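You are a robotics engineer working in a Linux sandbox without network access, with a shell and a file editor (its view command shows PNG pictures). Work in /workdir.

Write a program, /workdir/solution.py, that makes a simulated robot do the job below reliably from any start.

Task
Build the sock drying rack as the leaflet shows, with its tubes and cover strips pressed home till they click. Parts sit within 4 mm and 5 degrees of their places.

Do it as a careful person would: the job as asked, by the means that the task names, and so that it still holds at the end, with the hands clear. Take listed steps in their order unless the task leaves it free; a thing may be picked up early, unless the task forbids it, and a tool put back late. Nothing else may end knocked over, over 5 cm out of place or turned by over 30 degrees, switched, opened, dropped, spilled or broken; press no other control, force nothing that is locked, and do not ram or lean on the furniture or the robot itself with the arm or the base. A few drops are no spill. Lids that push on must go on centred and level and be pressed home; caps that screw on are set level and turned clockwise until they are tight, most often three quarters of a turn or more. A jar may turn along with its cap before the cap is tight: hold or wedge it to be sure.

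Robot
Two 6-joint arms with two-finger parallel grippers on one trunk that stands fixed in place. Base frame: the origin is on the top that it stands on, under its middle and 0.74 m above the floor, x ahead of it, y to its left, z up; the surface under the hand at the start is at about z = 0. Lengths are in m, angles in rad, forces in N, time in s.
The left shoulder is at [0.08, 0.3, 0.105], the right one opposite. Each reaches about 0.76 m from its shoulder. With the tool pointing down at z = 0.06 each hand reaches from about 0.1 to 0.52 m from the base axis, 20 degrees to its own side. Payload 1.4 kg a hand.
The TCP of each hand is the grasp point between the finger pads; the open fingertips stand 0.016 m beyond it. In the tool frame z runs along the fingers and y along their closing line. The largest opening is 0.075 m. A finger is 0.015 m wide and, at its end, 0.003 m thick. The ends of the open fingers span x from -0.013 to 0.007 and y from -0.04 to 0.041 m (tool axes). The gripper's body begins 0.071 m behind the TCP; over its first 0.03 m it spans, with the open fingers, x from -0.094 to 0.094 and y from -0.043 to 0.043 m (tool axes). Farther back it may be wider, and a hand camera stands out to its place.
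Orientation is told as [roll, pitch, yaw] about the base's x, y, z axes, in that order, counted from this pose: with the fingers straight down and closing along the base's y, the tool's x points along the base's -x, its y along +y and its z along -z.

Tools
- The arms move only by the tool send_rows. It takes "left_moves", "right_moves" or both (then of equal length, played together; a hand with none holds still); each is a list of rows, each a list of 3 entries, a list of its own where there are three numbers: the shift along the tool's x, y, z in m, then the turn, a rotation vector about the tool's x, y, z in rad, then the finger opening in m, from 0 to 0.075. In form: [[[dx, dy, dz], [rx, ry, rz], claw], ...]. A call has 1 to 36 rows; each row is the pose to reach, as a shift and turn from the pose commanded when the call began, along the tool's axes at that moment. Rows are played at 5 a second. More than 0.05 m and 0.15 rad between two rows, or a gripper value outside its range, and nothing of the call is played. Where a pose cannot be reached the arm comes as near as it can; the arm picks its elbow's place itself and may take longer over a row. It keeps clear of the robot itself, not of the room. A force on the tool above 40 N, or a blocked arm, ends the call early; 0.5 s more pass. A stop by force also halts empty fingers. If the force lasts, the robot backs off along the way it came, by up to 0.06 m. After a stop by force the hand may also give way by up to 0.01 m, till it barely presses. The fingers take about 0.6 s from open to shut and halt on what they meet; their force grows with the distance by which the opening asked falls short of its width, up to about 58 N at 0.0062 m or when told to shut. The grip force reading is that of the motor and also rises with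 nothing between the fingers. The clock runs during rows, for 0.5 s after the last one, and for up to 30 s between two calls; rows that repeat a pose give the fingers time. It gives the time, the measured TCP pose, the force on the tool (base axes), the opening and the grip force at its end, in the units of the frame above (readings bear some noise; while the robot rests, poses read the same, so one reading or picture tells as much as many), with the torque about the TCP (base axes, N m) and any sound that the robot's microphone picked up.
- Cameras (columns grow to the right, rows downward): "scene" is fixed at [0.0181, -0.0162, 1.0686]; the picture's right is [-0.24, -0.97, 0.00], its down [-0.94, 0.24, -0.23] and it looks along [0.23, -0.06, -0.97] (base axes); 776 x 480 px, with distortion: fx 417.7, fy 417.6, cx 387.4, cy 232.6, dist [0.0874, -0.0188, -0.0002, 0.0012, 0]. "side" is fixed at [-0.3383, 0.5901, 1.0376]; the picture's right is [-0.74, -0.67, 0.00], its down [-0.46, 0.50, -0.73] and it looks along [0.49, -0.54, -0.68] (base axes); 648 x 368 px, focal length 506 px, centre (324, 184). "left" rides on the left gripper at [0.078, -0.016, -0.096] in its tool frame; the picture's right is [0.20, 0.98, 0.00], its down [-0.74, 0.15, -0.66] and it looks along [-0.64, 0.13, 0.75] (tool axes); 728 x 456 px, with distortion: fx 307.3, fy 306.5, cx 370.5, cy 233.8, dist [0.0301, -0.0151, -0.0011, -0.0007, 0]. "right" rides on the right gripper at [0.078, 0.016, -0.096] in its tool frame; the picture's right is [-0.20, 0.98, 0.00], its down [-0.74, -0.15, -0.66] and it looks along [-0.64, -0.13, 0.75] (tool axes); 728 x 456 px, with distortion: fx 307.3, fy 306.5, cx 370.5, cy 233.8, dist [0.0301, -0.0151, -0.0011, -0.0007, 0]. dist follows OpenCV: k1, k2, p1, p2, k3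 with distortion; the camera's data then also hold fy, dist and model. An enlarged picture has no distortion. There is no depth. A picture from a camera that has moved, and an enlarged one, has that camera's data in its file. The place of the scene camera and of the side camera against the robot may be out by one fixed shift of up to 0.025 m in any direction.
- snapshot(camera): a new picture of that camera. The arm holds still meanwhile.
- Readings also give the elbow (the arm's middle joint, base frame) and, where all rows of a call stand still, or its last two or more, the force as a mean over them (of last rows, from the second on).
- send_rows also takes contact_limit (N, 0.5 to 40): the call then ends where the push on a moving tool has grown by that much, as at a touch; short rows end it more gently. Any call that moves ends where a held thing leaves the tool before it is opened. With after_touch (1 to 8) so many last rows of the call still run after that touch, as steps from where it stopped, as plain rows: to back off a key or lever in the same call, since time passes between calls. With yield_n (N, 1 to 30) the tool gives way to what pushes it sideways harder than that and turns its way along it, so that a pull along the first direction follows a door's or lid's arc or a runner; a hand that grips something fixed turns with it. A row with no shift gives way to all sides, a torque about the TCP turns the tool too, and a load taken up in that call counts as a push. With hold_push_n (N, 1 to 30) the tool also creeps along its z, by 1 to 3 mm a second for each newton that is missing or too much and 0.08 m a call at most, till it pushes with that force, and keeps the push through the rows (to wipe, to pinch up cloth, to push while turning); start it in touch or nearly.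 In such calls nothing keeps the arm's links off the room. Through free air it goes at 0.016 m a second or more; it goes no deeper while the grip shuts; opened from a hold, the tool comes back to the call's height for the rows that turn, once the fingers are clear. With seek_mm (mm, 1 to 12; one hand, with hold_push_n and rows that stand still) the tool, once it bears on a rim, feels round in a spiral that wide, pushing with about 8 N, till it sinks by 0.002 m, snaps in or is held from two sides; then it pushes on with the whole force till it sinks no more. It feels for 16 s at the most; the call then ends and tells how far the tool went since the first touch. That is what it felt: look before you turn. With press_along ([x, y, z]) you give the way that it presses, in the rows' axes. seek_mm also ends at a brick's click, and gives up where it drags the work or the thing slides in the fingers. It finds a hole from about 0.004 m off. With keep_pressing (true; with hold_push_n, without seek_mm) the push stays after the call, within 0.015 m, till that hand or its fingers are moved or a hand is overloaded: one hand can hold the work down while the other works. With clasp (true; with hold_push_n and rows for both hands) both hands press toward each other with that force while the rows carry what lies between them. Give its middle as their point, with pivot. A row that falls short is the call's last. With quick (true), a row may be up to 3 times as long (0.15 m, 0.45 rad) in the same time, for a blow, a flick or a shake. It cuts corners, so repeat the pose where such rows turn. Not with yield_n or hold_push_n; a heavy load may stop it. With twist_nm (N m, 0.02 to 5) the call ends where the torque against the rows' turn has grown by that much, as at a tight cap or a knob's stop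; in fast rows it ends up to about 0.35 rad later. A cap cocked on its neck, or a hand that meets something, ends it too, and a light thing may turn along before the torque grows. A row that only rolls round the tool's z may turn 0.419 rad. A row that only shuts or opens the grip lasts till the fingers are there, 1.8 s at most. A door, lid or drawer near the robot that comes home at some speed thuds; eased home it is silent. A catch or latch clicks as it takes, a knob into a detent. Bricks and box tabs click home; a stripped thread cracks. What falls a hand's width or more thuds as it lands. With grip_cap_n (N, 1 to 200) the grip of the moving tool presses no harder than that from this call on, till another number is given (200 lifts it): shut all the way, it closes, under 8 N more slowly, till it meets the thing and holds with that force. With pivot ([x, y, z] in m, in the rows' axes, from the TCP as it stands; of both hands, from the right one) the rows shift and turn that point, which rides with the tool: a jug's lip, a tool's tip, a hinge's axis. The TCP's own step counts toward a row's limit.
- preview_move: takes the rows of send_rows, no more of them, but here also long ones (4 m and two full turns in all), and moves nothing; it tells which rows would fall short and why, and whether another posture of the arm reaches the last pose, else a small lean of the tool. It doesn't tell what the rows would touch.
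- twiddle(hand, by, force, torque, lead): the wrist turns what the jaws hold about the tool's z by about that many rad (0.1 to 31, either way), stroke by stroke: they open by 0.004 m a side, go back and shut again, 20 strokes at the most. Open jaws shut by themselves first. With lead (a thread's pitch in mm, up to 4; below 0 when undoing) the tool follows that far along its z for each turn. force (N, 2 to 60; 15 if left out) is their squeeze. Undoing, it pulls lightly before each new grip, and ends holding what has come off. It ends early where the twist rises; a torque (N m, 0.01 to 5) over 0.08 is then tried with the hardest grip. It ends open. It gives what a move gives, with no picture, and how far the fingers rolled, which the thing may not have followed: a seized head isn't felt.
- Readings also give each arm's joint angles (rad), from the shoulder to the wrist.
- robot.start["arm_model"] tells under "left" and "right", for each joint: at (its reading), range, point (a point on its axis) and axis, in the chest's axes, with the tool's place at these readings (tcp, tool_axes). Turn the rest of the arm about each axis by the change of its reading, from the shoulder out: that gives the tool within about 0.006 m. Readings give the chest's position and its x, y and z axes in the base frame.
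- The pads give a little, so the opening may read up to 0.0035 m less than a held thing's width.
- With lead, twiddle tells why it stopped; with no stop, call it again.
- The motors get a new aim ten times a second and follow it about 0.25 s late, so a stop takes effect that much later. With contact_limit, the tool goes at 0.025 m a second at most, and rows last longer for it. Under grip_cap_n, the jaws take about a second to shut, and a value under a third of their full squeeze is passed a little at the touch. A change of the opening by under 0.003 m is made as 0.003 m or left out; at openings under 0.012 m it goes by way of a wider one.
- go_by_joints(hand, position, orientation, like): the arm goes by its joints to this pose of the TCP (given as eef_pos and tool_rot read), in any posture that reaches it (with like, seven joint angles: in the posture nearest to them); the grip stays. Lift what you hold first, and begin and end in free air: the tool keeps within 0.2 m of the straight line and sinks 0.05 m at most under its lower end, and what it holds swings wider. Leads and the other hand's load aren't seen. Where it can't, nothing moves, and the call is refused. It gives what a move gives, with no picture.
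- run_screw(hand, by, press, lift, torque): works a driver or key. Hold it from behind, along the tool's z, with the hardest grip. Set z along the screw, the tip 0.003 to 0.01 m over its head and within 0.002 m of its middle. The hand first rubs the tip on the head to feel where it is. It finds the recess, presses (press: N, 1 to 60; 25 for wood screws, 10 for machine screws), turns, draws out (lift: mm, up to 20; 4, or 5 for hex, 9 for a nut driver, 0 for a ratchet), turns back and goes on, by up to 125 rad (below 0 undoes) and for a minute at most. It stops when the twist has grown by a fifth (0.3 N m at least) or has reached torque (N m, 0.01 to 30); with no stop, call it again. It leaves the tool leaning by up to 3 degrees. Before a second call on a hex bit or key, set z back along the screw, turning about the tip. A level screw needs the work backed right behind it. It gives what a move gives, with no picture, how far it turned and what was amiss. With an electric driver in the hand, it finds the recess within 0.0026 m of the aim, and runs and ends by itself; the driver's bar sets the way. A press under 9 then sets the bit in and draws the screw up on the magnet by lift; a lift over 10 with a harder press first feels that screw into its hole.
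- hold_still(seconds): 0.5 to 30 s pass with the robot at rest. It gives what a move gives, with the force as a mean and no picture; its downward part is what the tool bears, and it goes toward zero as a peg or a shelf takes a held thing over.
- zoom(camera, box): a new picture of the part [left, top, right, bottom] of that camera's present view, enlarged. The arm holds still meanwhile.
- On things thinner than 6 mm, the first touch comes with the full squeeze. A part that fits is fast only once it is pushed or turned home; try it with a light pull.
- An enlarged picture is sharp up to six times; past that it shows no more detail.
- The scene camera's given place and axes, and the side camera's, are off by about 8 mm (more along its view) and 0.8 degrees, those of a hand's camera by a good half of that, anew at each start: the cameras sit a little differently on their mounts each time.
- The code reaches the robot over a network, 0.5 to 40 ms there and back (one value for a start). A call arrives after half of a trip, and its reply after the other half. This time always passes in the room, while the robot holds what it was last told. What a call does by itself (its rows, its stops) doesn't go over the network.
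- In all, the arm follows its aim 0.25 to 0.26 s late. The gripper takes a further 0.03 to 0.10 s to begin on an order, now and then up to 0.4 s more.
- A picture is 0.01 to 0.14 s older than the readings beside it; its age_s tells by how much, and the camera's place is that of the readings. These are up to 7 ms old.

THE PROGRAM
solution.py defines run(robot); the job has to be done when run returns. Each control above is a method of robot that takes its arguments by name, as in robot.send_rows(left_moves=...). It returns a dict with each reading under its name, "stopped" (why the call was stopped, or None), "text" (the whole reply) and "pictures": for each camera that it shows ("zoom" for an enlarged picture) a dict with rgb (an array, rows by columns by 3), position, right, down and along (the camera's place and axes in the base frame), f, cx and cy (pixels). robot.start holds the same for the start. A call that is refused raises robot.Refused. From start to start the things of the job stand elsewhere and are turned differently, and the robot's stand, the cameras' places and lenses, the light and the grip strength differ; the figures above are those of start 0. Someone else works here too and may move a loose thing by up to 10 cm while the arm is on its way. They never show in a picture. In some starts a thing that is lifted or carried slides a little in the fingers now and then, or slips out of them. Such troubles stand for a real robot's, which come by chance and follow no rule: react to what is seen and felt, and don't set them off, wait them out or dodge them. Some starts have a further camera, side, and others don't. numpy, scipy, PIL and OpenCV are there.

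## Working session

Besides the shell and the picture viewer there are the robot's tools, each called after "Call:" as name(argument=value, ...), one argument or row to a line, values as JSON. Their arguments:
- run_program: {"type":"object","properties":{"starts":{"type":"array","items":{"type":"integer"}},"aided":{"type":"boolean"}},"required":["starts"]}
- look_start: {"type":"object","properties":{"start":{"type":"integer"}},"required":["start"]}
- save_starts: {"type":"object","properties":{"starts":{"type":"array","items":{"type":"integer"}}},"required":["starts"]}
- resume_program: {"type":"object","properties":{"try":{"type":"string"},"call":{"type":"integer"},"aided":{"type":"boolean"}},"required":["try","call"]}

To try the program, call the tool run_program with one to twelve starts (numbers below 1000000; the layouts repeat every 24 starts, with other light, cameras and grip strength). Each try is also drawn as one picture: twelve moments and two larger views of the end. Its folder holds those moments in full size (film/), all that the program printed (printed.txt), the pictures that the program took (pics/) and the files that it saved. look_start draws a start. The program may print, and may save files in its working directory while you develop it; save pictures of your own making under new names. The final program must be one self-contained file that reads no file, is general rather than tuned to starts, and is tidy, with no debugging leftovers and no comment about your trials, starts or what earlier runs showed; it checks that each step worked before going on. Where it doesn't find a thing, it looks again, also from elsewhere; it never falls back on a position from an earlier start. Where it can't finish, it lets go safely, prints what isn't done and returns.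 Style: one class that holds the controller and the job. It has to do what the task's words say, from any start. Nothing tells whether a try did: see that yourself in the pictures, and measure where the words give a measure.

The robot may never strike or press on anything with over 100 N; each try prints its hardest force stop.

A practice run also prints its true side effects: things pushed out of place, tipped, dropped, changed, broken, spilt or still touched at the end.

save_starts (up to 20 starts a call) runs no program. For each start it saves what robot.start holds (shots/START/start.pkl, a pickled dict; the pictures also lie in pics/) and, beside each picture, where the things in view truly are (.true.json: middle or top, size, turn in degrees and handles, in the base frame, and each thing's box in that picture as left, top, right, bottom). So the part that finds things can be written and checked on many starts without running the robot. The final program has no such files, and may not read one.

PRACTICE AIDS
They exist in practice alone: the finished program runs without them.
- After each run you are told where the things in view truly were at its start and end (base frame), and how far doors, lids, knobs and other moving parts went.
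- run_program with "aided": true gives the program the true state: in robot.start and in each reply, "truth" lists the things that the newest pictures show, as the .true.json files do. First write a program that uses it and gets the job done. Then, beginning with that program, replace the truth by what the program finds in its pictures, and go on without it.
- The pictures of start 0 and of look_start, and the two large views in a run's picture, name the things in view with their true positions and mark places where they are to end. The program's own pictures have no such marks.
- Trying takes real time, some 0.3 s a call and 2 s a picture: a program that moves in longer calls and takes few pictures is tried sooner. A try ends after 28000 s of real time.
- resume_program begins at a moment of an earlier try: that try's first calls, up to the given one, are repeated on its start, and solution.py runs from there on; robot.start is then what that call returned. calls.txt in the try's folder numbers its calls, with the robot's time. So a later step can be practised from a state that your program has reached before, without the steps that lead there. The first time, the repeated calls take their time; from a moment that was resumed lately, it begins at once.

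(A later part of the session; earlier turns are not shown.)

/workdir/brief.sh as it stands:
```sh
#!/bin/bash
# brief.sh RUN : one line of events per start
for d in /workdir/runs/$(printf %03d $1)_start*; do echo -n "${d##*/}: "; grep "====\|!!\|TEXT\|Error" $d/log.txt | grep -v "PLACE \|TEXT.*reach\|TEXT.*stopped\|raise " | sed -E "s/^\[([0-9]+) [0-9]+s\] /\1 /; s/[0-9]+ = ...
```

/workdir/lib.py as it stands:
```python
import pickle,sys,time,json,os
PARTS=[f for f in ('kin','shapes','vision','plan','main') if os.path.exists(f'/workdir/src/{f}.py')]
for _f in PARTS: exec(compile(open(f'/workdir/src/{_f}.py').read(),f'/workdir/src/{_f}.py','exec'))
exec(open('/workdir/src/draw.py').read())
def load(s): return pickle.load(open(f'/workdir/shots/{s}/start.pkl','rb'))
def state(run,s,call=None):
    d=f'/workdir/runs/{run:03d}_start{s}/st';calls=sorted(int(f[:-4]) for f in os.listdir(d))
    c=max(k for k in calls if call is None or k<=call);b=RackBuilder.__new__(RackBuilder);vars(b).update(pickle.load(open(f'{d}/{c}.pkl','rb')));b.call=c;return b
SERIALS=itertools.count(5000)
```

```bash
cd /workdir && cat src/main.py
```

```text
# ---------------------------------------------------------------- the job

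BAR_PATTERNS = {"base": (GREY, 0.01, 0.28, 0.21), "rail": (TEAL, 0.03, 0.215, 0.022),
                "strip": (YELLOW, 0.008, 0.215, 0.02), "rest": (WHITE, 0.024, 0.262, 0.009, NOTCHES),
                "holder": (WOOD, 0.022, 0.23, 0.062), "rod": (WHITE, 0.01, 0.262, 0.009),
                "tube": (GREY, 0.008, 0.16, 0.014)}
LYING = {"rod": shifted(0.007 * UP), "tube": shifted((-TUBE_LENGTH / 2, 0, TUBE_R)) @ turned(1, np.pi / 2)}
PARKING_YAWS = (2.3, 1.1, 0.0)
SHAKE = FRICTION * (1, 1, -1, 1, 1, 1)
IN_HAND = spread((2, 0.4, 2), (0.6, 2, 0.6))
PRESS_SPOTS = {"tube": [(0, 0, TUBE_LENGTH)], "strip": [(x, 0, STRIP_TOP) for x in (0, -0.08, 0.08, 0)]}
WIDEST_TURN = 2.0  # rad within one call, whose rotation vectors must stay well under half a turn


def play_of(thing, shift, turn):
    """How a resting thing may differ from where it is believed to be, given its looseness sideways."""
    if thing.kind == "tube":
        return spread((shift / 2, shift / 2, 0.3), (1, 1, 0.01))
    if thing.kind == "rod":
        return spread((2 * shift, shift, 0.3), (0.01, 0.1, turn))
    if thing.parent:
        return spread((shift, shift, 0.3), (0.3, 0.1, turn))
    return spread((shift, shift, 0.05), (0.02, 0.02, turn))


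class RackBuilder:
    """Looks at the kit, calibrates the arms on it and puts the parts in one after the other."""

    def __init__(self, robot):
        self.robot = robot
        self.rng = np.random.default_rng(0)
        self.arms = [make_arm(hand, robot.start) for hand in ARM_FOOT]
        self.scene = make_thing("scene", camera_pose(robot.start["pictures"]["scene"]), play=spread((8, 8, 20), 0.8))
        for camera in [self.scene] + [arm.camera for arm in self.arms]:
            camera.table = table_colour(robot.start["pictures"][camera.kind])
            camera.view = make_view(robot.start["pictures"][camera.kind], camera)
        self.kit = make_kit()
        self.base = self.kit[0]
        self.seats = make_seats(self.base)
        self.things = []  # all whose place is known
        self.part = self.base  # the one being worked on

    # ------------------------------------------------------------ moving

    def hear(self, reply):
        for arm in self.arms:
            read_arm(arm, reply)
        self.part.clicks += len(re.findall(r"heard.*(snap|click)", reply["text"]))
        return reply

    def play(self, arm, postures, opening=None):
        """Sends the arm through the postures, one a row where the steps are short enough."""
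        arm.opening = arm.opening if opening is None else opening
        if headroom(np.array(postures)).min() < -0.2:
            raise RuntimeError("a pose is out of reach")
        postures = [arm.command, *np.clip(postures, Q_LOW, Q_HIGH)]
        path = np.array(sum(map(paced, postures, postures[1:]), []))
        while len(path):
            moves = twist(inv(link_frames(arm.command)[6]) @ link_frames(path[:36])[:, 6])
            moves = moves[np.maximum.accumulate(np.linalg.norm(moves[:, 3:], axis=1)) < WIDEST_TURN]
            rows = [[move[:3].tolist(), move[3:].tolist(), float(arm.opening)] for move in moves]
            reply = self.hear(self.robot.send_rows(**{arm.hand + "_moves": rows}))
            short = re.search(r"out of reach.*?row (\d+).*", reply["text"])
            if reply["stopped"] or short:
                arm.command = arm.q if reply["stopped"] else path[max(int(short[1]) - 2, 0)]
                arm.in_step = False
                raise RuntimeError(reply["stopped"] or short[0])
            arm.command, path = path[len(rows) - 1], path[len(rows):]
        return reply

    def get_in_step(self, arm):
        """Rows count from the commanded pose, which is uncertain after a stop; this sets it anew."""
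        if not arm.in_step:
            T = shifted(ARM_FOOT[arm.hand]) @ link_frames(arm.q)[6]
            turn = Rotation.from_matrix((T @ TOOL_DOWN)[:3, :3]).as_euler("xyz")
            with contextlib.suppress(self.robot.Refused):
                reply = self.robot.go_by_joints(hand=arm.hand, position=T[:3, 3].tolist(), orientation=turn.tolist())
                arm.command, arm.in_step = arm.q, True
                self.hear(reply)

    def settle(self, arm, q, tries=1):
        """Shakes the joints out of their friction, ever less, so that they come to rest at q."""
        for attempt in range(tries):
            swings = [q + SHAKE * size * (-1) ** i for i, size in enumerate(np.linspace(1.6, 0.7, 8))]
            self.play(arm, paced(arm.command, q) + list(np.repeat(swings, 2, axis=0)) + [q])
            arm.command = q + 0.6 * (arm.q - q)
            miss = twist(inv(link_frames(q)[6]) @ link_frames(arm.q)[6])
            if np.linalg.norm(miss / spread(1.5, 0.6)) < 1:
                break

    def glide(self, arm, T, step=0.012, within=np.inf):
        """Moves the tool straight to T, each joint's aim leading by its friction."""
        here = where(arm.tool)
        move = twist(inv(here) @ T)
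        count = 2 + int(max(np.linalg.norm(move[:3]) / step, np.linalg.norm(move[3:]) / 0.06))
        path = easy_posture(arm, here @ untwist(np.outer(np.linspace(0, 1, count + 1)[1:], move)))
        lead = FRICTION * np.tanh(np.diff([arm.q, *path], axis=0) * count / 0.004)
        reply = self.play(arm, list(path + lead) + [path[-1] + lead[-1]])
        for _ in range(3):
            if np.linalg.norm((where(arm.tool) - T)[:3, 3]) > within:
                reply = self.play(arm, [arm.command + 0.8 * (path[-1] - arm.q)] * 2)
        return reply

    def other(self, arm):
        return self.arms[arm is self.arms[0]]

    def obstacles(self, arm, but=None):
        return obstacles_of([BODY, ROOM] + [t for t in self.things if t not in (arm.load, but)], self.other(arm))

    def space_for(self, arm):
        """A function that gives the arm's clearance in any postures, with what it holds now."""
        obstacles = self.obstacles(arm)
        load = arm.load and load_beads(arm.load.kind, self.grasp_of(arm))
        gap = arm.gap if arm.load else arm.opening
        return lambda q: np.minimum(clearance(arm, q, gap, load, obstacles), (outreach(q) - 0.02) / 2)

    def travel(self, arm, goal):
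        """Goes to a posture by a way that keeps clear of everything."""
        self.get_in_step(arm)
        route = headroom(goal) > 0 and find_route(arm.q, goal, self.space_for(arm), self.rng)
        if not route:
            raise RuntimeError("there is no free way for the arm")
        route[0] = arm.command
        self.play(arm, sum((paced(a, b, 0.03 if arm.load else 0.04) for a, b in zip(route, route[1:])), []) + [goal] * 2)

    def park(self, arm, yaw=PARKING_YAWS[0]):
        goal = np.array([yaw * np.sign(ARM_FOOT[arm.hand][1]), -0.3, 1.2, 1.3, 0, 0])
        if span(arm.command, goal) > 0.01:
            self.travel(arm, goal)

    def rise(self, arm):
        """Takes the hand straight up, above everything on the table."""
        self.glide(arm, shifted(max(0.3 - where(arm.tool)[2, 3], 0) * UP) @ where(arm.tool), 0.015)

    # ------------------------------------------------------------ looking

    def snapshot(self, camera):
        camera.view = make_view(self.robot.snapshot(camera=camera.kind)["pictures"][camera.kind], camera)
        return camera.view

    def close_up(self, things, margin=0.015):
        """An enlarged view of some things from above."""
        pixels, size = project(self.scene.view, extent(things, margin))[0], self.scene.view.size
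        half = np.clip((np.ptp(pixels, axis=0) / size).max(), 1 / 6, 1) * size / 2
        middle = np.clip((pixels.min(0) + pixels.max(0)) / 2, half, size - half)
        box = np.clip([middle - half, middle + half], 0, size).ravel().tolist()
        return make_view(self.robot.zoom(camera="scene", box=box)["pictures"]["zoom"], self.scene)

    def occluders(self):
        return self.things + [thing for arm in self.arms for thing in [*arm.links.values(), *arm.fingers]]

    def of_kind(self, *kinds):
        return [thing for thing in self.things if thing.kind in kinds]

    def group_of(self, carrier):
        """A thing with all that it carries."""
        return [thing for thing in self.kit if carrier in lineage(thing)]

    def lose(self, thing):
        """Forgets where a thing is."""
        group = self.group_of(thing)
        self.things = [other for other in self.things if other not in group]
        put(thing, where(thing), None, None)
        thing.seat, thing.clicks = None, 0

    def locate(self, thing):
        """Looks for a thing from above, and returns the close-up that shows it."""
        group, first = self.group_of(thing), not self.things
        for score, x, y, heading in match_bars(self.scene.view, *BAR_PATTERNS[thing.kind]):
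            rivals = self.of_kind(thing.kind, "rest" if thing.kind == "holder" else None)
            if score < 0.25 or any(covers(other, (x, y, 0)) for other in rivals):
                continue
            thing.local = shifted((x, y, 0)) @ turned(2, heading) @ LYING.get(thing.kind, np.eye(4))
            for part in group:
                part.play = play_of(part, 3, 1.5) if part is thing else play_of(part, 0.5, 0.3)
            view, free = self.close_up(group, 0.03), group + [self.scene] * first
            unfitted = [part.local for part in free]
            if thing.kind in ("rail", "strip", "holder"):
                align([view], group, thing, motions(x=35, y=12, yaw=18 if thing.kind == "holder" else 5), group)
            fit = fit_edges([view], group, free, self.occluders() + group, 12)
            share, count = support(fit)
            if share > 0.65 and count > 40 and (first or np.diag(covariance_of(fit, thing))[:2].max() < 1e-6):
                self.things += group
                return view
            for part, local in zip(free, unfitted):
                part.local = local
        return None

    def missing(self):
        return [thing for thing in self.kit if thing.parent is None and thing not in self.things]

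    def survey(self):
        """Finds all things whose place is unknown; the first time, this also corrects the scene camera's pose."""
        for yaw in PARKING_YAWS:
            if not self.missing():
                break
            for arm in self.arms:
                self.park(arm, yaw)
            self.snapshot(self.scene)
            views = [view for view in map(self.locate, self.missing()) if view]
            if self.of_kind("base") and not self.of_kind("leaflet"):
                fit_edges(views, self.things, self.things + [self.scene], self.occluders(), 12)
                self.things.append(make_thing("leaflet", leaflet_pose(self.scene.view, where(self.base)[:3, 3])))

    def inspect(self):
        """Checks from above that all things are where they are believed to be, and finds those that are not."""
        for arm in self.arms:
            self.park(arm)
        self.base.play = play_of(self.base, 0.01, 0.01)
        glance = fit_edges([self.snapshot(self.scene)], self.things, [self.base], self.occluders(), 2)
        for carrier in [thing for thing in self.kit if thing.parent is None and thing in self.things]:
            group = self.group_of(carrier)
            if carrier is self.base or any(self.gone(glance, [thing]) for thing in group):
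                free = [thing for thing in group if not thing.clicks]
                for thing in free:
                    thing.play = play_of(thing, 2, 1) if thing is carrier else play_of(thing, 1, 0.5)
                fit = fit_edges([self.close_up(group)], group, free, self.occluders())
                for thing in [carrier] if self.gone(fit, group) else [t for t in group if t.parent and self.gone(fit, [t])]:
                    self.lose(thing)
        self.survey()

    def gone(self, fit, things):
        """Whether the things should show in a fit's pictures but do so in none."""
        shares = [share for share, count in (support(fit, things, view.camera) for view in fit.views) if count > 20]
        return bool(shares) and max(shares) < 0.5

    def look(self, arm, loose=(), above=None):
        """Fits the tool and the loose things to the hand's picture, and to a close-up from above of some things."""
        views = [self.snapshot(arm.camera)] + ([self.close_up(above)] if above else [])
        known = min(len(arm.sightings), 5)
        arm.tool.play = spread((12, 7, 5, 4, 3, 2)[known], (3.5, 2, 1.2, 0.9, 0.7, 0.5)[known])
        arm.grip.play = IN_HAND
        marks = self.things if known > 2 or loose else self.of_kind("base", "rail", "strip")
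        free = [arm.tool, *loose] + [arm.grip] * bool(arm.load)
        fit = fit_edges(views, marks, free, self.occluders(), 9 if known > 3 else 14)
        share, count = support(fit, [t for t in self.things if t is not arm.load], arm.camera)
        covariance = covariance_of(fit, arm.tool)
        if share > 0.65 and count > 40 and np.all(np.diag(covariance) < (0.4 * arm.tool.play) ** 2):
            arm.sightings.append((arm.q, where(arm.tool), covariance))
            arm.errors = fit_arm_errors(arm.hand, arm.sightings)
        reckoned = true_frames(arm.hand, arm.errors, arm.q)[6]
        arm.bias = inv(reckoned) @ where(arm.tool) if share > 0.5 else np.eye(4)
        arm.tool.local = reckoned @ arm.bias
        return fit

    def viewpoints(self, arm, points, least, distance):
        """Free postures in which the hand's camera sees at least so many of the points within that distance."""
        q = self.rng.uniform((-1.7, -0.7, 0.7, 0.7, -0.7, -1.9), (1.7, 1.0, 2.4, 1.45, 0.7, 1.9), (8000, 6))
        eyes = true_frames(arm.hand, arm.errors, q)[:, 6] @ arm.camera.local
        x, y, z = np.moveaxis((points - eyes[:, None, :3, 3]) @ eyes[:, :3, :3], -1, 0)
        seen = (np.abs(x) < z) & (y > -0.62 * z) & (y < 0.5 * np.abs(x) - 0.15 * z) & (x * x + y * y + z * z < distance ** 2)
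        q = q[(seen.sum(1) >= least) & (eyes[:, 2, 3] > 0.15)][:400]
        return q[self.space_for(arm)(q) > 0.06] if len(q) else q

    def calibrate(self, arm):
        """Learns where the camera sits on the hand, then the arm's errors from views of the kit."""
        fit_edges([arm.camera.view], arm.fingers, [arm.camera], arm.fingers, 12)
        marks = [apply(where(self.base), (x, y, SOCKET_TOP)) for x, y in SOCKETS]
        marks += [apply(where(bar), (x, 0, 0.02)) for bar in self.of_kind("rail", "strip") for x in (-0.07, 0.07)]
        for least, distance in ((5, 0.5), (4, 0.55), (3, 0.6), (3, 0.7)):
            choices = self.viewpoints(arm, np.array(marks), least, distance)
            if len(choices) > 25:
                break
        for _ in range(min(10, len(choices))):
            novelty = np.min([span(choices, q) for q, _, _ in arm.sightings] or [-span(choices, choices.mean(0))], 0)
            self.travel(arm, choices[novelty.argmax()])
            choices = np.delete(choices, novelty.argmax(), 0)
            self.look(arm)
            if len(arm.sightings) == 5:
                break
        self.park(arm)

    # ------------------------------------------------------------ handling parts

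    def visits(self, arm, part, pose, grasps, seating=False):
        """Costs and turns of the best visits by each grasp; after a failure, chance has a say in the choice."""
        costs, turns = best_visits(arm, part.kind, pose, grasps, self.obstacles(arm, part), seating)
        return costs + self.rng.uniform(0, 2 * part.failures, len(costs)), turns

    def free_seats(self, kind):
        return [seat for seat in self.seats[kind] if not any(part.seat is seat for part in self.kit)]

    def choose(self, kind):
        """The next part of a kind to put in: with which arm, by which grasp, and where."""
        how, seats = HANDLING[kind], self.free_seats(kind)
        parts = [part for part in self.of_kind(kind) if not part.seat]
        if not parts:
            raise RuntimeError(f"a {kind} is nowhere to be seen")
        costs = []
        for arm in self.arms:
            take = [self.visits(arm, part, where(part), how.grasps)[0] for part in parts]
            give = [self.visits(arm, parts[0], where(seat), how.grasps, True)[0] for seat in seats]
            costs.append(np.array(take)[:, None] + give + how.awkward)
        costs = np.minimum(np.moveaxis(costs, 0, 2), 1e3)
        i, j = min(zip(*linear_sum_assignment(costs.min((2, 3)))), key=lambda pair: costs[pair].min())
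        side, grasp = np.unravel_index(costs[i, j].argmin(), costs.shape[2:])
        return self.arms[side], parts[i], how.grasps[grasp], seats[j]

    def best_turn(self, arm, part, pose, grasp, seating=False):
        cost, turn = self.visits(arm, part, pose, grasp[None], seating)
        if np.isinf(cost[0]):
            raise RuntimeError("the place is out of reach")
        return turn[0]

    def grasp_of(self, arm):
        return inv(where(arm.load)) @ where(arm.tool)

    def grips(self, arm, part):
        return -0.004 < arm.gap - HANDLING[part.kind].width < 0.003

    def pick(self, arm, part, grasp):
        turn = self.best_turn(arm, part, where(part), grasp)
        arm.opening = HANDLING[part.kind].opening
        ready = easy_posture(arm, stations(part.kind, where(part) @ turn @ grasp)[0])
        self.travel(arm, ready)
        self.settle(arm, ready)
        part.play = play_of(part, 2, 1)
        if self.gone(self.look(arm, [part], [part]), [part]):
            raise RuntimeError(f"the {part.kind} is no longer where it was")
        self.glide(arm, where(part) @ turn @ grasp, within=0.002)
        miss = twist(inv(where(part) @ turn @ grasp) @ where(arm.tool))
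        self.play(arm, [arm.q] * 3, 0)
        if not self.grips(arm, part):
            raise RuntimeError(f"the fingers missed the {part.kind}")
        arm.grip.local = np.eye(4)
        put(part, where(arm.tool) @ inv(grasp @ untwist(miss * (1, 0, 1, 0, 1, 0))), arm.grip, None)
        arm.load = part
        self.glide(arm, stations(part.kind, where(arm.tool))[3])

    def misplacement(self, part, pose):
        """How far the part's mating ends are from where they would be in a pose."""
        ends = HANDLING[part.kind].ends
        return apply(where(part), ends) - apply(pose, ends)

    def line_up(self, arm, part, seat, turn):
        """Brings the held part to hover exactly over its seat."""
        rack = self.group_of(self.base)
        if self.gone(self.look(arm, [], rack + [part]), rack):
            raise RuntimeError("the rack is no longer where it was")
        for attempt in range(6):
            hover = shifted((HANDLING[part.kind].depth + HOVER) * UP) @ where(seat) @ turn
            self.settle(arm, posture(arm, hover @ self.grasp_of(arm)))
            self.look(arm, [], rack + [part])
            off = np.linalg.norm(self.misplacement(part, where(seat) @ turn)[:, :2], axis=1).max()
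            if off < (0.0008 if part.kind == "strip" else 0.0013) + 0.0001 * attempt:
                break

    def press(self, arm, T, point, force):
        q = posture(arm, T)
        slant = SLANTS[press_costs(arm, q[None]).argmin()]
        aim = np.clip(q + press_offset(arm, q, point, force, slant), Q_LOW, Q_HIGH)
        return self.play(arm, paced(arm.command, aim, 0.008) + [aim] * 2)

    def press_home(self, arm, part, T, point):
        """Presses ever harder till the part clicks, then eases off."""
        for force in PRESSES:
            if not part.clicks and (arm.load is None or self.grips(arm, part)):
                with contextlib.suppress(RuntimeError):
                    self.press(arm, T, point, force)
        self.play(arm, paced(arm.command, posture(arm, T), 0.015))

    def release(self, arm):
        """Lets go of the held part where it is and takes the hand away."""
        part = arm.load
        self.play(arm, paced(arm.command, arm.q, 0.015))
        self.play(arm, [arm.q] * 2, HANDLING[part.kind].opening)
        if part.parent is arm.grip:
            put(part, where(part), None, None)
        arm.load = None
        self.glide(arm, stations(part.kind, where(arm.tool))[0])

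    def place(self, arm, part, seat):
        how = HANDLING[part.kind]
        turn = self.best_turn(arm, part, where(seat), self.grasp_of(arm), True)
        self.travel(arm, easy_posture(arm, stations(part.kind, where(seat) @ turn @ self.grasp_of(arm))[3]))
        for _ in range(3):
            self.line_up(arm, part, seat, turn)
            T = where(seat) @ turn @ self.grasp_of(arm)
            self.glide(arm, T, 0.006)
            self.press(arm, T, T[:3, 3], 6)
            if part.clicks or self.misplacement(part, where(seat) @ turn)[:, 2].mean() < 0.6 * how.depth:
                break
            self.glide(arm, stations(part.kind, T)[3])
        else:
            raise RuntimeError(f"the {part.kind} does not go in")
        part.seat = seat
        put(part, where(seat) @ min(how.alike, key=lambda alike: np.abs(alike - turn).sum()), self.base, spread(1.5, 1))
        if part.kind == "tube":
            self.press_home(arm, part, T, where(seat)[:3, 3])
        self.release(arm)
        self.look(arm, [] if part.clicks else [part], self.group_of(self.base))
        if part.kind == "rail":
            cover = self.seats["strip"][self.seats["rail"].index(seat)]
            put(cover, where(part) @ shifted(RAIL_TOP * UP), part, None)

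    def press_with_fingertips(self, part):
        """Presses on a seated part, at one spot after the other, till it clicks."""
        how = HANDLING["spot"]
        for point in apply(where(part.seat), PRESS_SPOTS[part.kind]):
            visits = [best_visits(arm, "spot", shifted(point), how.grasps, self.obstacles(arm, part), True)
                      for arm in self.arms]
            costs = np.array([cost + how.awkward for cost, _ in visits])
            if part.clicks or np.isinf(costs.min()):
                continue
            side, grasp = np.unravel_index(costs.argmin(), costs.shape)
            arm, T = self.arms[side], shifted(point) @ visits[side][1][grasp] @ how.grasps[grasp]
            self.park(self.other(arm))
            arm.opening = 0
            self.travel(arm, easy_posture(arm, stations("spot", T)[3]))
            if self.gone(self.look(arm), self.group_of(self.base)):
                raise RuntimeError("the rack is no longer where it was")
            self.settle(arm, posture(arm, stations("spot", T)[2]), 3)
            self.glide(arm, T, 0.006)
            self.press_home(arm, part, T, point)
            self.glide(arm, stations("spot", T)[3])
        if not part.clicks:
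            raise RuntimeError(f"the {part.kind} does not click")

    # ------------------------------------------------------------ the whole job

    def recover(self):
        """After a mishap: takes the hands out of the work."""
        for arm in self.arms:
            part = arm.load
            if part and (part.seat or part.clicks):
                self.release(arm)
            elif part and not self.grips(arm, part):
                arm.load = None
                self.lose(part)
            if where(arm.tool)[2, 3] < 0.25:
                self.play(arm, [arm.q] * 2, None if arm.load else arm.gap + 0.02)
                self.rise(arm)

    def unfinished(self):
        """The parts that are not home yet, in the leaflet's order."""
        return [part for kind in self.seats for part in self.kit
                if part.kind == kind and not (part.seat and (part.clicks or kind not in PRESS_SPOTS))]

    def advance(self):
        """Takes the next step."""
        kind = self.unfinished()[0].kind
        waiting = [part for part in self.unfinished() if part.kind == kind and part.seat]
        if waiting:
            self.part = waiting[0]
            self.press_with_fingertips(self.part)
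        else:
            arm, self.part, grasp, seat = self.choose(kind)
            self.pick(arm, self.part, grasp)
            self.place(arm, self.part, seat)

    def assemble(self):
        mishaps = 0
        while mishaps < 4:
            try:
                self.inspect()
                if not self.unfinished():
                    break
                self.advance()
            except (RuntimeError, self.robot.Refused) as trouble:
                print(trouble)
                mishaps += 1
                self.part.failures += 1
                self.recover()
                if any(arm.load for arm in self.arms):
                    return

    def build(self):
        for arm in self.arms:
            self.rise(arm)
        self.survey()
        for arm in self.arms:
            self.calibrate(arm)
        self.assemble()


def run(robot):
    RackBuilder(robot).build()
```

```bash
cd /workdir && cat src/dev.py src/draw.py show.py t3.py t10.py lay.py; ls; ls exp runs | head -80; nproc; free -g
```

```text
# ======== dev only
import pickle,time,traceback,os
np.set_printoptions(precision=1,suppress=True,linewidth=170)
DEV=SimpleNamespace(times={},truth=[],n=0,b=None,t=0,calls=0,t0=time.time(),out=open('log.txt','w',buffering=1))
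def say(*a): print(f'[{DEV.calls} {DEV.t:.0f}s]',*a,file=DEV.out)
NAMES={'rack base':('base',.017),'notched rail':('rail',.0235),'cover strip':('strip',.005),'drying rod':('rod',0),'upright tube':('tube',.08),'tube holder':('holder',.016)}
def mid(t): return apply(where(t),[0,0,dict(NAMES.values()).get(t.kind,0)])
def versus(t):
    c=[x for x in DEV.truth if NAMES.get(x['name'],'?')[0]==t.kind]
    if not c: return f'{t.kind}@{mid(t)*1000}'
    x=min(c,key=lambda x:np.linalg.norm(x['centre']-mid(t)))
    return f"{t.kind} true {np.array(x['centre'])*1000} tilt {x['tilt']} est-true {(mid(t)-x['centre'])*1000}"
class Spy:
    def __init__(s,r): s.r=r;s.start=r.start;s.Refused=r.Refused
    def __getattr__(s,n):
        def f(**k):
            t=time.time();r=getattr(s.r,n)(**k);e=DEV.times.setdefault(n+k.get('camera',''),[0,0]);e[0]+=1;e[1]+=time.time()-t;DEV.calls+=1;DEV.t=r.get('time',DEV.t)
            if r.get('truth') and r.get('pictures'): DEV.truth=r['truth']
            extra=[l for l in r['text'].split('\n') if not l.startswith(('time','left_','right_','chest','taken','left joints allow','right joints allow','stops so far'))]
            if r.get('stopped'): say('STOPPED',r['stopped'])
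            if extra and n not in('zoom',): say('TEXT',n,extra)
            return r
        return f
_fit=fit_edges
def fit_edges(views,things,free,occ,rounds=9):
    before=[t.local for t in free];F=_fit(views,things,free,occ,rounds);DEV.n+=1
    os.makedirs('fits',exist_ok=True);tile([draw(F,v) for v in views],min(2,len(views)),f'fits/{DEV.n:03d}.jpg')
    sup={}
    for g in F.groups: sup.setdefault((g.view.camera,),None) if 0 else None
    kinds=sorted({t.kind for t in things})
    say(f'  fit {DEV.n}',' | '.join(c.kind+': '+' '.join('%s %.2f/%d'%(k,*s) for k in kinds for s in[support(F,[t for t in things if t.kind==k],c)] if s[1]) for c in {id(v.camera):v.camera for v in views}.values()))
    if len(free)<5: say('     ',*[f'{t.kind} {twist(inv(b)@t.local)*1000}' for t,b in zip(free,before)])
    return F
def wrap(name,after=None,before=None):
    f=getattr(RackBuilder,name)
    def g(self,*a,**k):
        if before: before(self,*a,**k)
        r=f(self,*a,**k)
        if after: after(self,r,*a,**k)
        return r
    setattr(RackBuilder,name,g)
def dpose(A,B): return np.r_[B[:3,3]-A[:3,3],twist(B@inv(A))[3:]]*1000
wrap('survey',lambda s,r:[say(versus(t)) for DEV.truth in[s.robot.start.get('truth',[])] for t in s.things] if not s.arms[0].sightings else 0)
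wrap('calibrate',lambda s,r,a:say('errors',a.hand,len(a.sightings),a.errors*1000))
wrap('settle',lambda s,r,a,q,*k:say('settle',dpose(link_frames(q)[6],link_frames(a.q)[6])))
wrap('glide',lambda s,r,a,T,*k,**kw:say('glide',dpose(T,where(a.tool)),'F',r[a.hand+'_ft_force'],'gap',a.gap))
wrap('press',lambda s,r,a,T,p,f:say('press',f,dpose(T,where(a.tool)),'F',r.get(a.hand+'_mean force')))
wrap('look',lambda s,r,a,loose=(),*k,**kw:[say('   ',versus(t)) for t in [*loose,a.load] if t and t.shape])
wrap('misplacement',lambda s,r,*a:say('misplaced',r.ravel()*1000))
wrap('pick',before=lambda s,a,p,g:say('==== PICK',a.hand,p.kind,mid(p)*1000,'grasp',g[:3,3]*1000,np.degrees(np.arctan2(g[0,2],-g[2,2])).round()))
wrap('place',lambda s,r,a,p,t:say('==== PLACED',p.kind,apply(inv(where(t)),mid(p))*1000),lambda s,a,p,t:say('==== PLACE',p.kind,t.local[:3,3]*1000))
wrap('lose',before=lambda s,t:say('!! LOSE',t.kind,mid(t)*1000))
wrap('locate',lambda s,r,t:say('locate',t.kind,bool(r),versus(t)))
def keep(s,r):
    for t in s.of_kind(s.part.kind): t.seat and say('   ',versus(t))
    cams=[s.scene]+[a.camera for a in s.arms];rgb=[c.view.rgb for c in cams]
    for c in cams: c.view.rgb=None
    os.makedirs('st',exist_ok=True);pickle.dump({k:v for k,v in vars(s).items() if k!='robot'},open(f'st/{DEV.calls}.pkl','wb'))
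    for c,x in zip(cams,rgb): c.view.rgb=x
wrap('inspect',keep)
wrap('recover',before=lambda s:say('!! TROUBLE',traceback.format_exc().strip().split('\n')[-1]))
wrap('press_with_fingertips',before=lambda s,t:say('==== PRESS'))
_run=run;RESUME=None
def run(robot):
    try:
        if RESUME:
            b=RackBuilder.__new__(RackBuilder);vars(b).update(pickle.loads(RESUME));b.robot=Spy(robot);b.assemble()
        else: _run(Spy(robot))
    except Exception: say(traceback.format_exc());print(traceback.format_exc()[-600:])
    print('real',round(time.time()-DEV.t0),'cpu',round(time.process_time()),{k:(a,round(b)) for k,(a,b) in DEV.times.items()})

np.set_printoptions(precision=2,suppress=True,linewidth=170)
def draw(fit,view,scale=1):
    im=np.clip(view.rgb*np.array([150,115,85]),0,255).astype(np.uint8)[...,::-1].copy()
    im=cv2.resize(im,None,fx=scale,fy=scale)
    for e in fit.groups:
        if e.view is not view: continue
        for p,f,m,o,n in zip(e.pixels,e.found,e.miss,e.outline,e.noise):
            c=((0,255,0) if o else (255,255,0)) if f and abs(m)<3.5*n else ((0,0,255) if o else (255,0,255))
            if abs(p).max()<5000: cv2.circle(im,tuple((((p+.5)*scale-.5)*16).astype(int).tolist()),12,c,-1,cv2.LINE_AA,4)
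    return im
def tile(ims,cols,name='v/a.png',sc=1):
    H=max(i.shape[0] for i in ims);W=max(i.shape[1] for i in ims)
    ims=[cv2.copyMakeBorder(i,0,H-i.shape[0],0,W-i.shape[1],0) for i in ims]
    while len(ims)%cols: ims.append(ims[0]*0)
    cv2.imwrite(name,cv2.resize(np.vstack([np.hstack(ims[i:i+cols]) for i in range(0,len(ims),cols)]),None,fx=sc,fy=sc,interpolation=cv2.INTER_AREA))
# show.py COLS SCALE run_start:fit ...
import sys,cv2,glob,numpy as np
exec(open('/workdir/src/draw.py').read())
ims=[]
for a in sys.argv[3:]:
    r,s,n=a.split(':')
    for k in n.split(','): ims.append(cv2.imread(f'/workdir/runs/{int(r):03d}_start{s}/fits/{int(k):03d}.jpg'))
tile(ims,int(sys.argv[1]),sc=float(sys.argv[2]))
from lib import *
from lay import things
def world(s):
    T=things(s);W=[BODY,ROOM]
    of=lambda n:[t for t in T if t['name']==n]
    P=lambda t,z,a=0:shifted([*t['centre'][:2],z])@turned(2,np.radians(t['yaw']+a))
    base=make_thing('base',P(of('rack base')[0],0));W.append(base)
    for n,k,z,a in(('upright tube','tube',.005,0),('notched rail','rail',0,90),('drying rod','rod',.023,0),('cover strip','strip',0,90)):
        W+=[make_thing(k,P(t,z,a)) for t in of(n)]
    for n,k in(('upright tube','holder'),('drying rod','rest')):
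        W.append(make_thing(k,P(dict(centre=np.mean([t['centre'] for t in of(n)],0),yaw=of(n)[0]['yaw']),0)))
    p=load(s)['pictures']['scene'];cam=make_thing('scene',camera_pose(p));cam.table=table_colour(p)
    W.append(make_thing('leaflet',leaflet_pose(make_view(p,cam),base.local[:3,3])))
    return W,base
if __name__=='__main__':
  for s in map(int,sys.argv[1:]):
    W,base=world(s);d=load(s);arms=[make_arm(h,d) for h in('left','right')];seats=make_seats(base);t0=time.time()
    for a,k in zip(arms,(1,-1)):
        a.q=np.array([k*2.2,-.3,1.2,1.3,0,0]);a.tool.local=true_frames(a.hand,a.errors,a.q)[6]
    print(s,end='')
    for kind in seats:
        how=HANDLING[kind];parts=[t for t in W if t.kind==kind]
        C=np.zeros((2,len(parts),len(parts)));PK=np.zeros((2,len(parts)));PL=PK.copy()
        for i,a in enumerate(arms):
            pk=np.array([best_visits(a,kind,where(p),how.grasps,obstacles_of([t for t in W if t is not p],arms[1-i]))[0] for p in parts])
            pl=np.array([best_visits(a,kind,where(p),how.grasps,obstacles_of(W,arms[1-i]),True)[0] for p in seats[kind]])
            C[i]=(pk[:,None]+pl[None]+how.awkward).min(2);PK[i]=(pk+how.awkward).min(1);PL[i]=(pl+how.awkward).min(1)
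        r,c=linear_sum_assignment(np.minimum(C.min(0),99))
        print(f'  {kind:5s}',' '.join(f"{'LR'[C[:,i,j].argmin()]}{C[:,i,j].min():.0f}" for i,j in zip(r,c)),*(('pick',PK.T.round(0).tolist(),'place',PL.T.round(0).tolist()) if C.min(0)[r,c].max()>70 else ()),end='')
        for p,t in zip(parts,seats[kind]): p.local=where(t)
        if kind in('tube','strip'):
            h=HANDLING['spot']
            print('   spots',*['%.0f'%(min((best_visits(a,'spot',shifted(apply(where(p),x)),h.grasps,obstacles_of([t for t in W if t is not p],arms[1-i]),True)[0]+h.awkward).min() for i,a in enumerate(arms))) for p in parts for x in ([(0,0,.16)] if kind=='tube' else [(k,0,.01) for k in(-.08,0,.08)])],end='')
    print(' t',round(time.time()-t0))
from t9 import *
from scipy.optimize import minimize
body=np.array(["robot's body" in x[2] for x in o]);use=ok|(bad&body);Qs=Q[use];y=ok[use]*2.-1
F=link_frames(Qs)
def seg(p,a,b):
    d=b-a;t=np.clip(np.sum((p-a)*d,-1)/np.sum(d*d,-1),0,1);return np.linalg.norm(p-a-t[...,None]*d,axis=-1)
def boxd(p,c,h): 
    e=np.abs(p-c)-h;return np.linalg.norm(np.maximum(e,0),axis=-1)+np.minimum(e.max(-1),0)
K=int(sys.argv[1])
hand0=np.array([(0,0,0,25),(85,16,-105,35),(-45,0,-70,55),(-44,0,-140,45),(-10,0,-35,35),(-80,0,-60,30),(40,16,-110,25)])[:K].ravel()
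x0=np.r_[hand0, 0,60,40,  0,10,38,100,10,0,  -10,0,35, 60,10,  35, 35,50].astype(float)
def dist(x):
    x=x/1000;H=x[:4*K].reshape(-1,4);fx,fz,fr,px,pz,hx,hy,hz,pr,ox,oy,orr,br,bz,ur,fore,elb=x[4*K:]
    P=H[:,:3]@F[:,6,:3,:3].transpose(0,2,1)+F[:,6,None,:3,3]
    A=np.array([(-.03,0,.02),(-.06,0,.1),(-.06,0,.17),(-.06,0,.245)])@F[:,2,:3,:3].transpose(0,2,1)+F[:,2,None,:3,3]
    P=np.concatenate([P,A],1);r=np.r_[H[:,3],elb,fore,fore,fore]
    up=seg(P,F[:,1,None,:3,3],F[:,2,None,:3,3])-ur;up[:,K:]=1
    D=[up,np.hypot(P[...,0]-(ox-.06),P[...,1]-.3-oy)-orr,np.linalg.norm(P-(ox-.06,.3+oy,bz),axis=-1)-br]
    for yy in(0,.6): D+=[seg(P,np.array([fx,yy,0]),np.array([fx,yy,fz]))-fr,boxd(P,(px,yy,pz),(hx,hy,hz))-pr]
    return (np.stack(D,-1)-r[:,None])*1000
def loss(x,s):
    D=dist(x).reshape(len(y),-1);m=D.min(1);d=m-s/2*np.log(np.exp(-(D-m[:,None])/(s/2)).sum(1))
    return np.logaddexp(0,-y*d/s).clip(0,4).sum()+np.sum(((x-x0)/25)**2)/2
x=x0
for s in(6,3,1.5): x=minimize(loss,x,args=(s,),method='L-BFGS-B',options=dict(maxiter=40,eps=1e-3)).x
D=dist(x);d=D.min((1,2));print(x[:4*K].reshape(-1,4).round(),'\nfoot',x[4*K:][:3].round(),'plate',x[4*K:][3:9].round(),'pole',x[4*K:][9:14].round(),'up,fore,elb',x[-3:].round())
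w=y*d<0;print('wrong',w.sum(),'of',len(y),'false ok at',np.sort(d[w&(y<0)]).round()[-14:],'false bad at',np.sort(d[w&(y>0)]).round()[:8])
print(collections.Counter(np.unravel_index(k.argmin(),k.shape)[1].item() for k in D[y<0]),collections.Counter(np.unravel_index(k.argmin(),k.shape)[0].item() for k in D[y<0]))
import json,glob,numpy as np,cv2,pickle
def things(s):
    out=[]
    for f in glob.glob(f'shots/{s}/pics/*.true.json'):
        for t in json.load(open(f))['things']:
            if not any(o['name']==t['name'] and o['centre']==t['centre'] for o in out): out.append(t)
    return out
if __name__=='__main__':
    ims=[]
    for s in range(24):
        try: T=things(s); d=pickle.load(open(f'shots/{s}/start.pkl','rb'))
        except Exception as e: print(e); continue
        S=230
        im=np.full((190,390,3),255,np.uint8)
        P=lambda x,y:(int(195-y*S),int(170-x*S))
        for y in (.3,-.3):
            cv2.circle(im,P(.06,y),8,(0,0,0),-1); cv2.circle(im,P(.06,y),int(.45*S),(200,200,200),1)
        for t in T:
            c=t['centre'];a=np.radians(t['yaw']);sz=t['size']
            u=np.array([np.cos(a),np.sin(a)]);v=np.array([-u[1],u[0]])
            pts=[P(*(np.array(c[:2])+i*u*sz[0]/2+j*v*sz[1]/2)) for i,j in((1,1),(1,-1),(-1,-1),(-1,1))]
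            col={'rack base':(90,90,90),'notched rail':(140,140,0),'cover strip':(0,180,230),'drying rod':(200,0,0),'upright tube':(0,0,255)}.get(t['name'],(200,200,200))
            cv2.fillPoly(im,[np.array(pts)],col)
        cv2.putText(im,str(s),(5,20),0,.6,(0,0,0),2); cv2.rectangle(im,(0,0),(389,189),(0,0,0))
        ims.append(im)
        b=[t for t in T if t['name']=='rack base'][0]
        from collections import Counter
        print(s,b['centre'],b['yaw'],b['size'],dict(Counter(t['name'] for t in T)), 'side' in d['pictures'])
    while len(ims)<24: ims.append(ims[-1]*0)
    cv2.imwrite('v/lay.png',np.vstack([np.hstack(ims[i:i+4]) for i in range(0,24,4)]))
__pycache__
brief.sh
exp
lay.py
lib.py
mk.sh
mont.py
old
pics
reach.py
resume.sh
runs
shots
show.py
solution.py
src
start0
sub.py
t1.py
t10.py
t2.py
t3.py
t4.py
t5.py
t6.py
t7.py
t8.py
t9.py
tile.py
v
exp:
e1.py
preview.py
short.py

runs:
003_start5
004_start17
005_start17
006_start17
007_start17
007_start7
008_start12
009_start7
010_start7
011_start0
011_start11
011_start14
011_start21
012_start0
012_start10
012_start14
012_start17
012_start2
012_start3
012_start5
012_start8
013_start8
014_start1
014_start10
014_start11
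014_start13
014_start14
014_start2
014_start3
014_start4
014_start5
014_start6
015_start10
015_start11
2
               total        used        free      shared  buff/cache   available
Mem:               3           0           3           0           0           3
Swap:              0           0           0
```

View /workdir/v/lay.png

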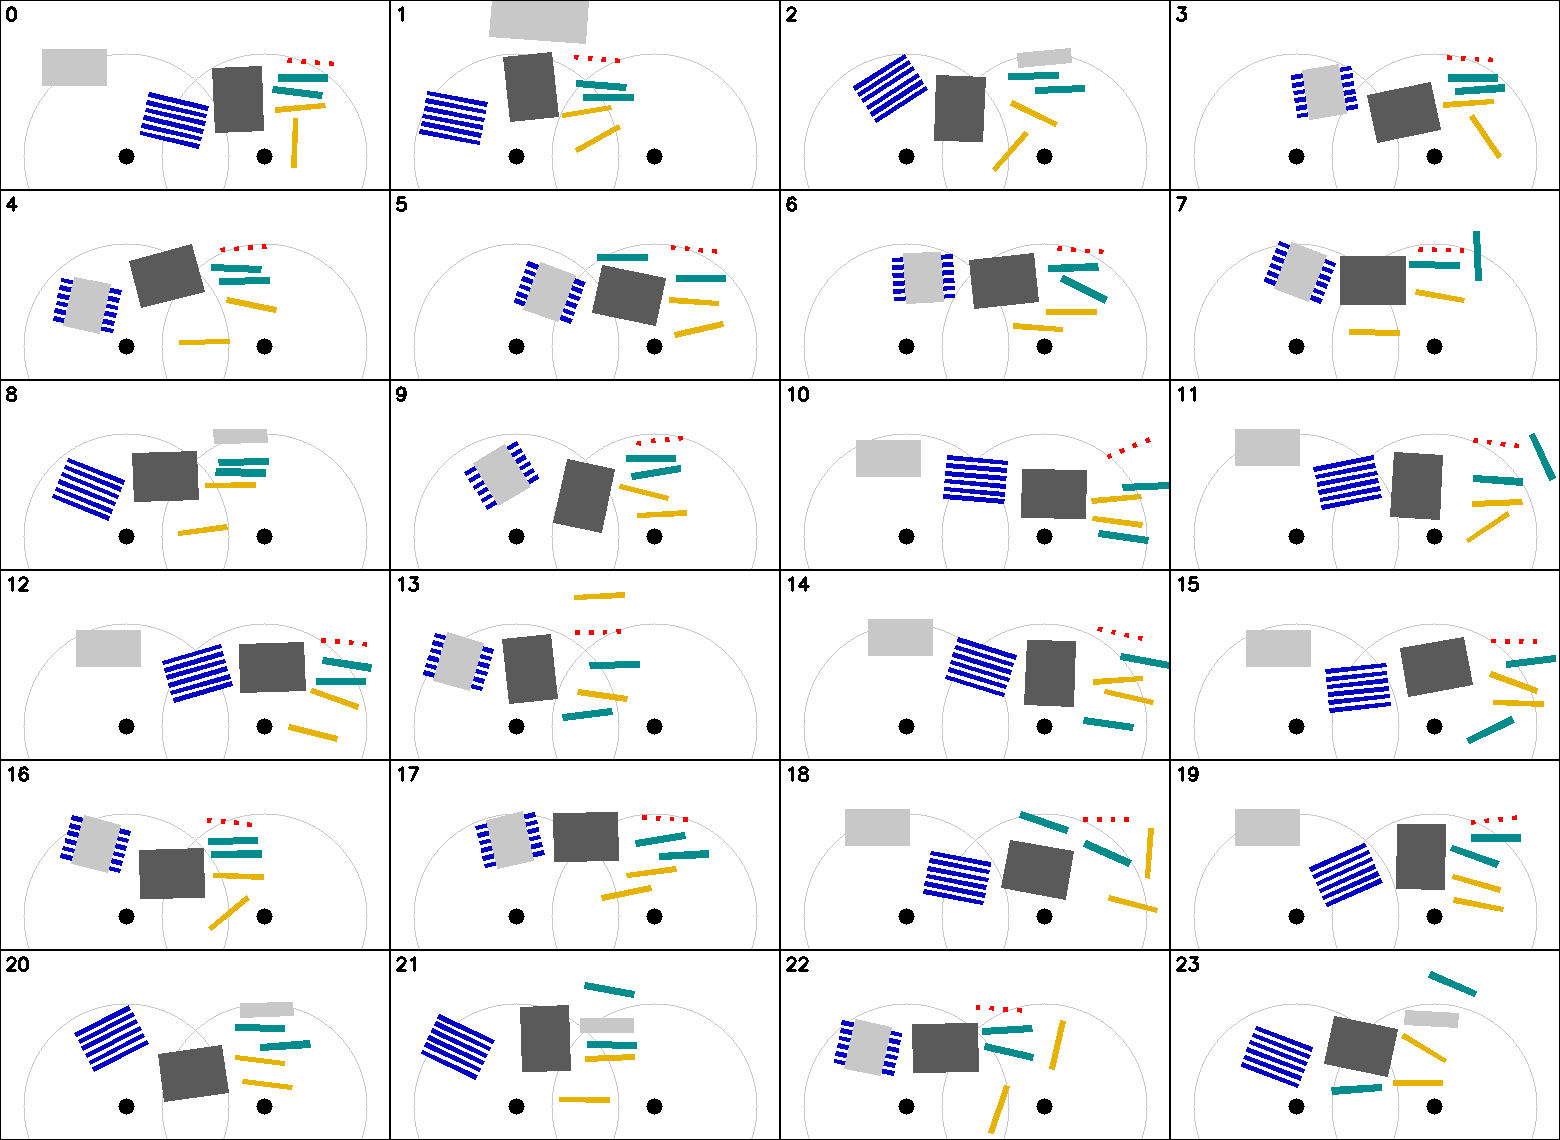

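```bash
cd /workdir && ./brief.sh 14; ls runs/014_start4 runs/014_start4/film; sed -n 1,30p t9.py
```

```text
014_start1: l-tube * ok r-tube * ok l-tube * ok l-tube * ok r-rail ok l-rail ok l-rod ok l-rod ok l-rod ok l-rod ok l-rod ok l-rod ok r-strip numpy.linalg.LinAlgError: SVD did not converge 
014_start10: r-tube * ok r-tube * ok r-tube * ok r-tube ok P 309 !! the tube does not click RuntimeError: the tube does not click RuntimeError: would meet the other arm; short by 0 
014_start11: r-tube * ok r-tube * ok r-tube 156 !! stopped in row 4 (right hand): the arm was  
014_start13: r-tube 115 !! the tube does not go in 
014_start14: r-tube * ok r-tube * ok r-tube * ok r-tube ok P 203 !! the tube does not click P 222 !! the tube does not click P 241 !! the tube does not click P 260 !! the tube does not click 
014_start2: r-tube * ok r-tube * ok r-tube * ok r-tube * ok r-rail ok r-rail ok l-rod ok l-rod ok l-rod ok l-rod ok l-rod ok l-rod ok r-strip 454 !! would meet the robot's body; short by 0.005 r-strip 469 !! would meet the robot's body; short by 0.009 r-strip 478 !! would meet the robot's body; short by 0.006 r-strip 491 !! would meet the robot's body; short by 0.011 RuntimeError: would meet the robot's body; short b RuntimeError: a pose is out of reach 
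014_start3: r-tube * ok r-tube * ok r-tube * ok r-tube * ok r-rail ok r-rail 216 !! the rail is no longer where it was 222 !! LOSE rail [ 422.4 -481.4 23.5] r-rail ok l-rod ok r-rod ok r-rod ok l-rod ok l-rod ok l-rod ok r-strip 482 !! the strip does not go in 
014_start4: r-tube * ok r-tube * ok l-tube * ok r-tube * ok r-rail ok l-rail ok l-rod ok l-rod ok l-rod ok l-rod ok l-rod ok l-rod ok l-strip ok P * r-strip 509 !! would meet the robot's body; short by 0.004 r-strip 524 !! would meet the robot's body; short by 0.003 r-strip 537 !! would meet the robot's body; short by 0.007 r-strip 550 !! would meet the robot's body; short by 0.008 
014_start5: r-tube ok P 108 !! the tube does not click P 127 !! the tube does not click P 136 !! the rack is no longer where it was P 145 !! the rack is no longer where it was 
014_start6: r-tube * ok r-tube * ok r-tube * ok r-tube * ok r-rail ok r-rail ok l-rod ok l-rod ok l-rod ok l-rod ok l-rod ok r-rod ok r-strip ok P * l-strip 460 !! would meet the robot's body; short by 0.033 RuntimeError: would meet the robot's body; short b RuntimeError: would meet the other arm; short by 0 
runs/014_start4:
calls.txt
film
film.png
fits
log.txt
pics
printed.txt
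solution.py
st

runs/014_start4/film:
00_0s.png
01_48s.png
02_111s.png
03_185s.png
04_284s.png
05_397s.png
06_547s.png
07_643s.png
08_742s.png
09_852s.png
10_957s.png
11_1080s.png
from lib import *
import collections
o=sum((pickle.load(open(f'runs/015_start{s}/pre.pkl','rb')) for s in(10,11)),[])
arm=make_arm('right',load(10));arm.errors=np.zeros(24)
Q=np.array([x[0] for x in o]);G=np.array([x[1] for x in o]);bad=np.array(['no clear posture' in x[2] for x in o]);ok=np.array(['every row' in x[2] for x in o])
if __name__=='__main__':
  for k,v in collections.Counter(re.sub(r'short by [^;)]*','',re.sub(r'[-0-9.]+','N',t))[43:190] for *_,t in o).most_common(7): print(v,k)
  for gap in(0,.045):
    m=G==gap;c=clearance(arm,Q[m],gap,None,obstacles_of([BODY]))*1000
    print(gap,[(int(a),int((bad[m]&k).sum()),int((ok[m]&k).sum()),int(k.sum())) for a in range(-15,55,5) for k in[(c>=a)&(c<a+5)]])
```

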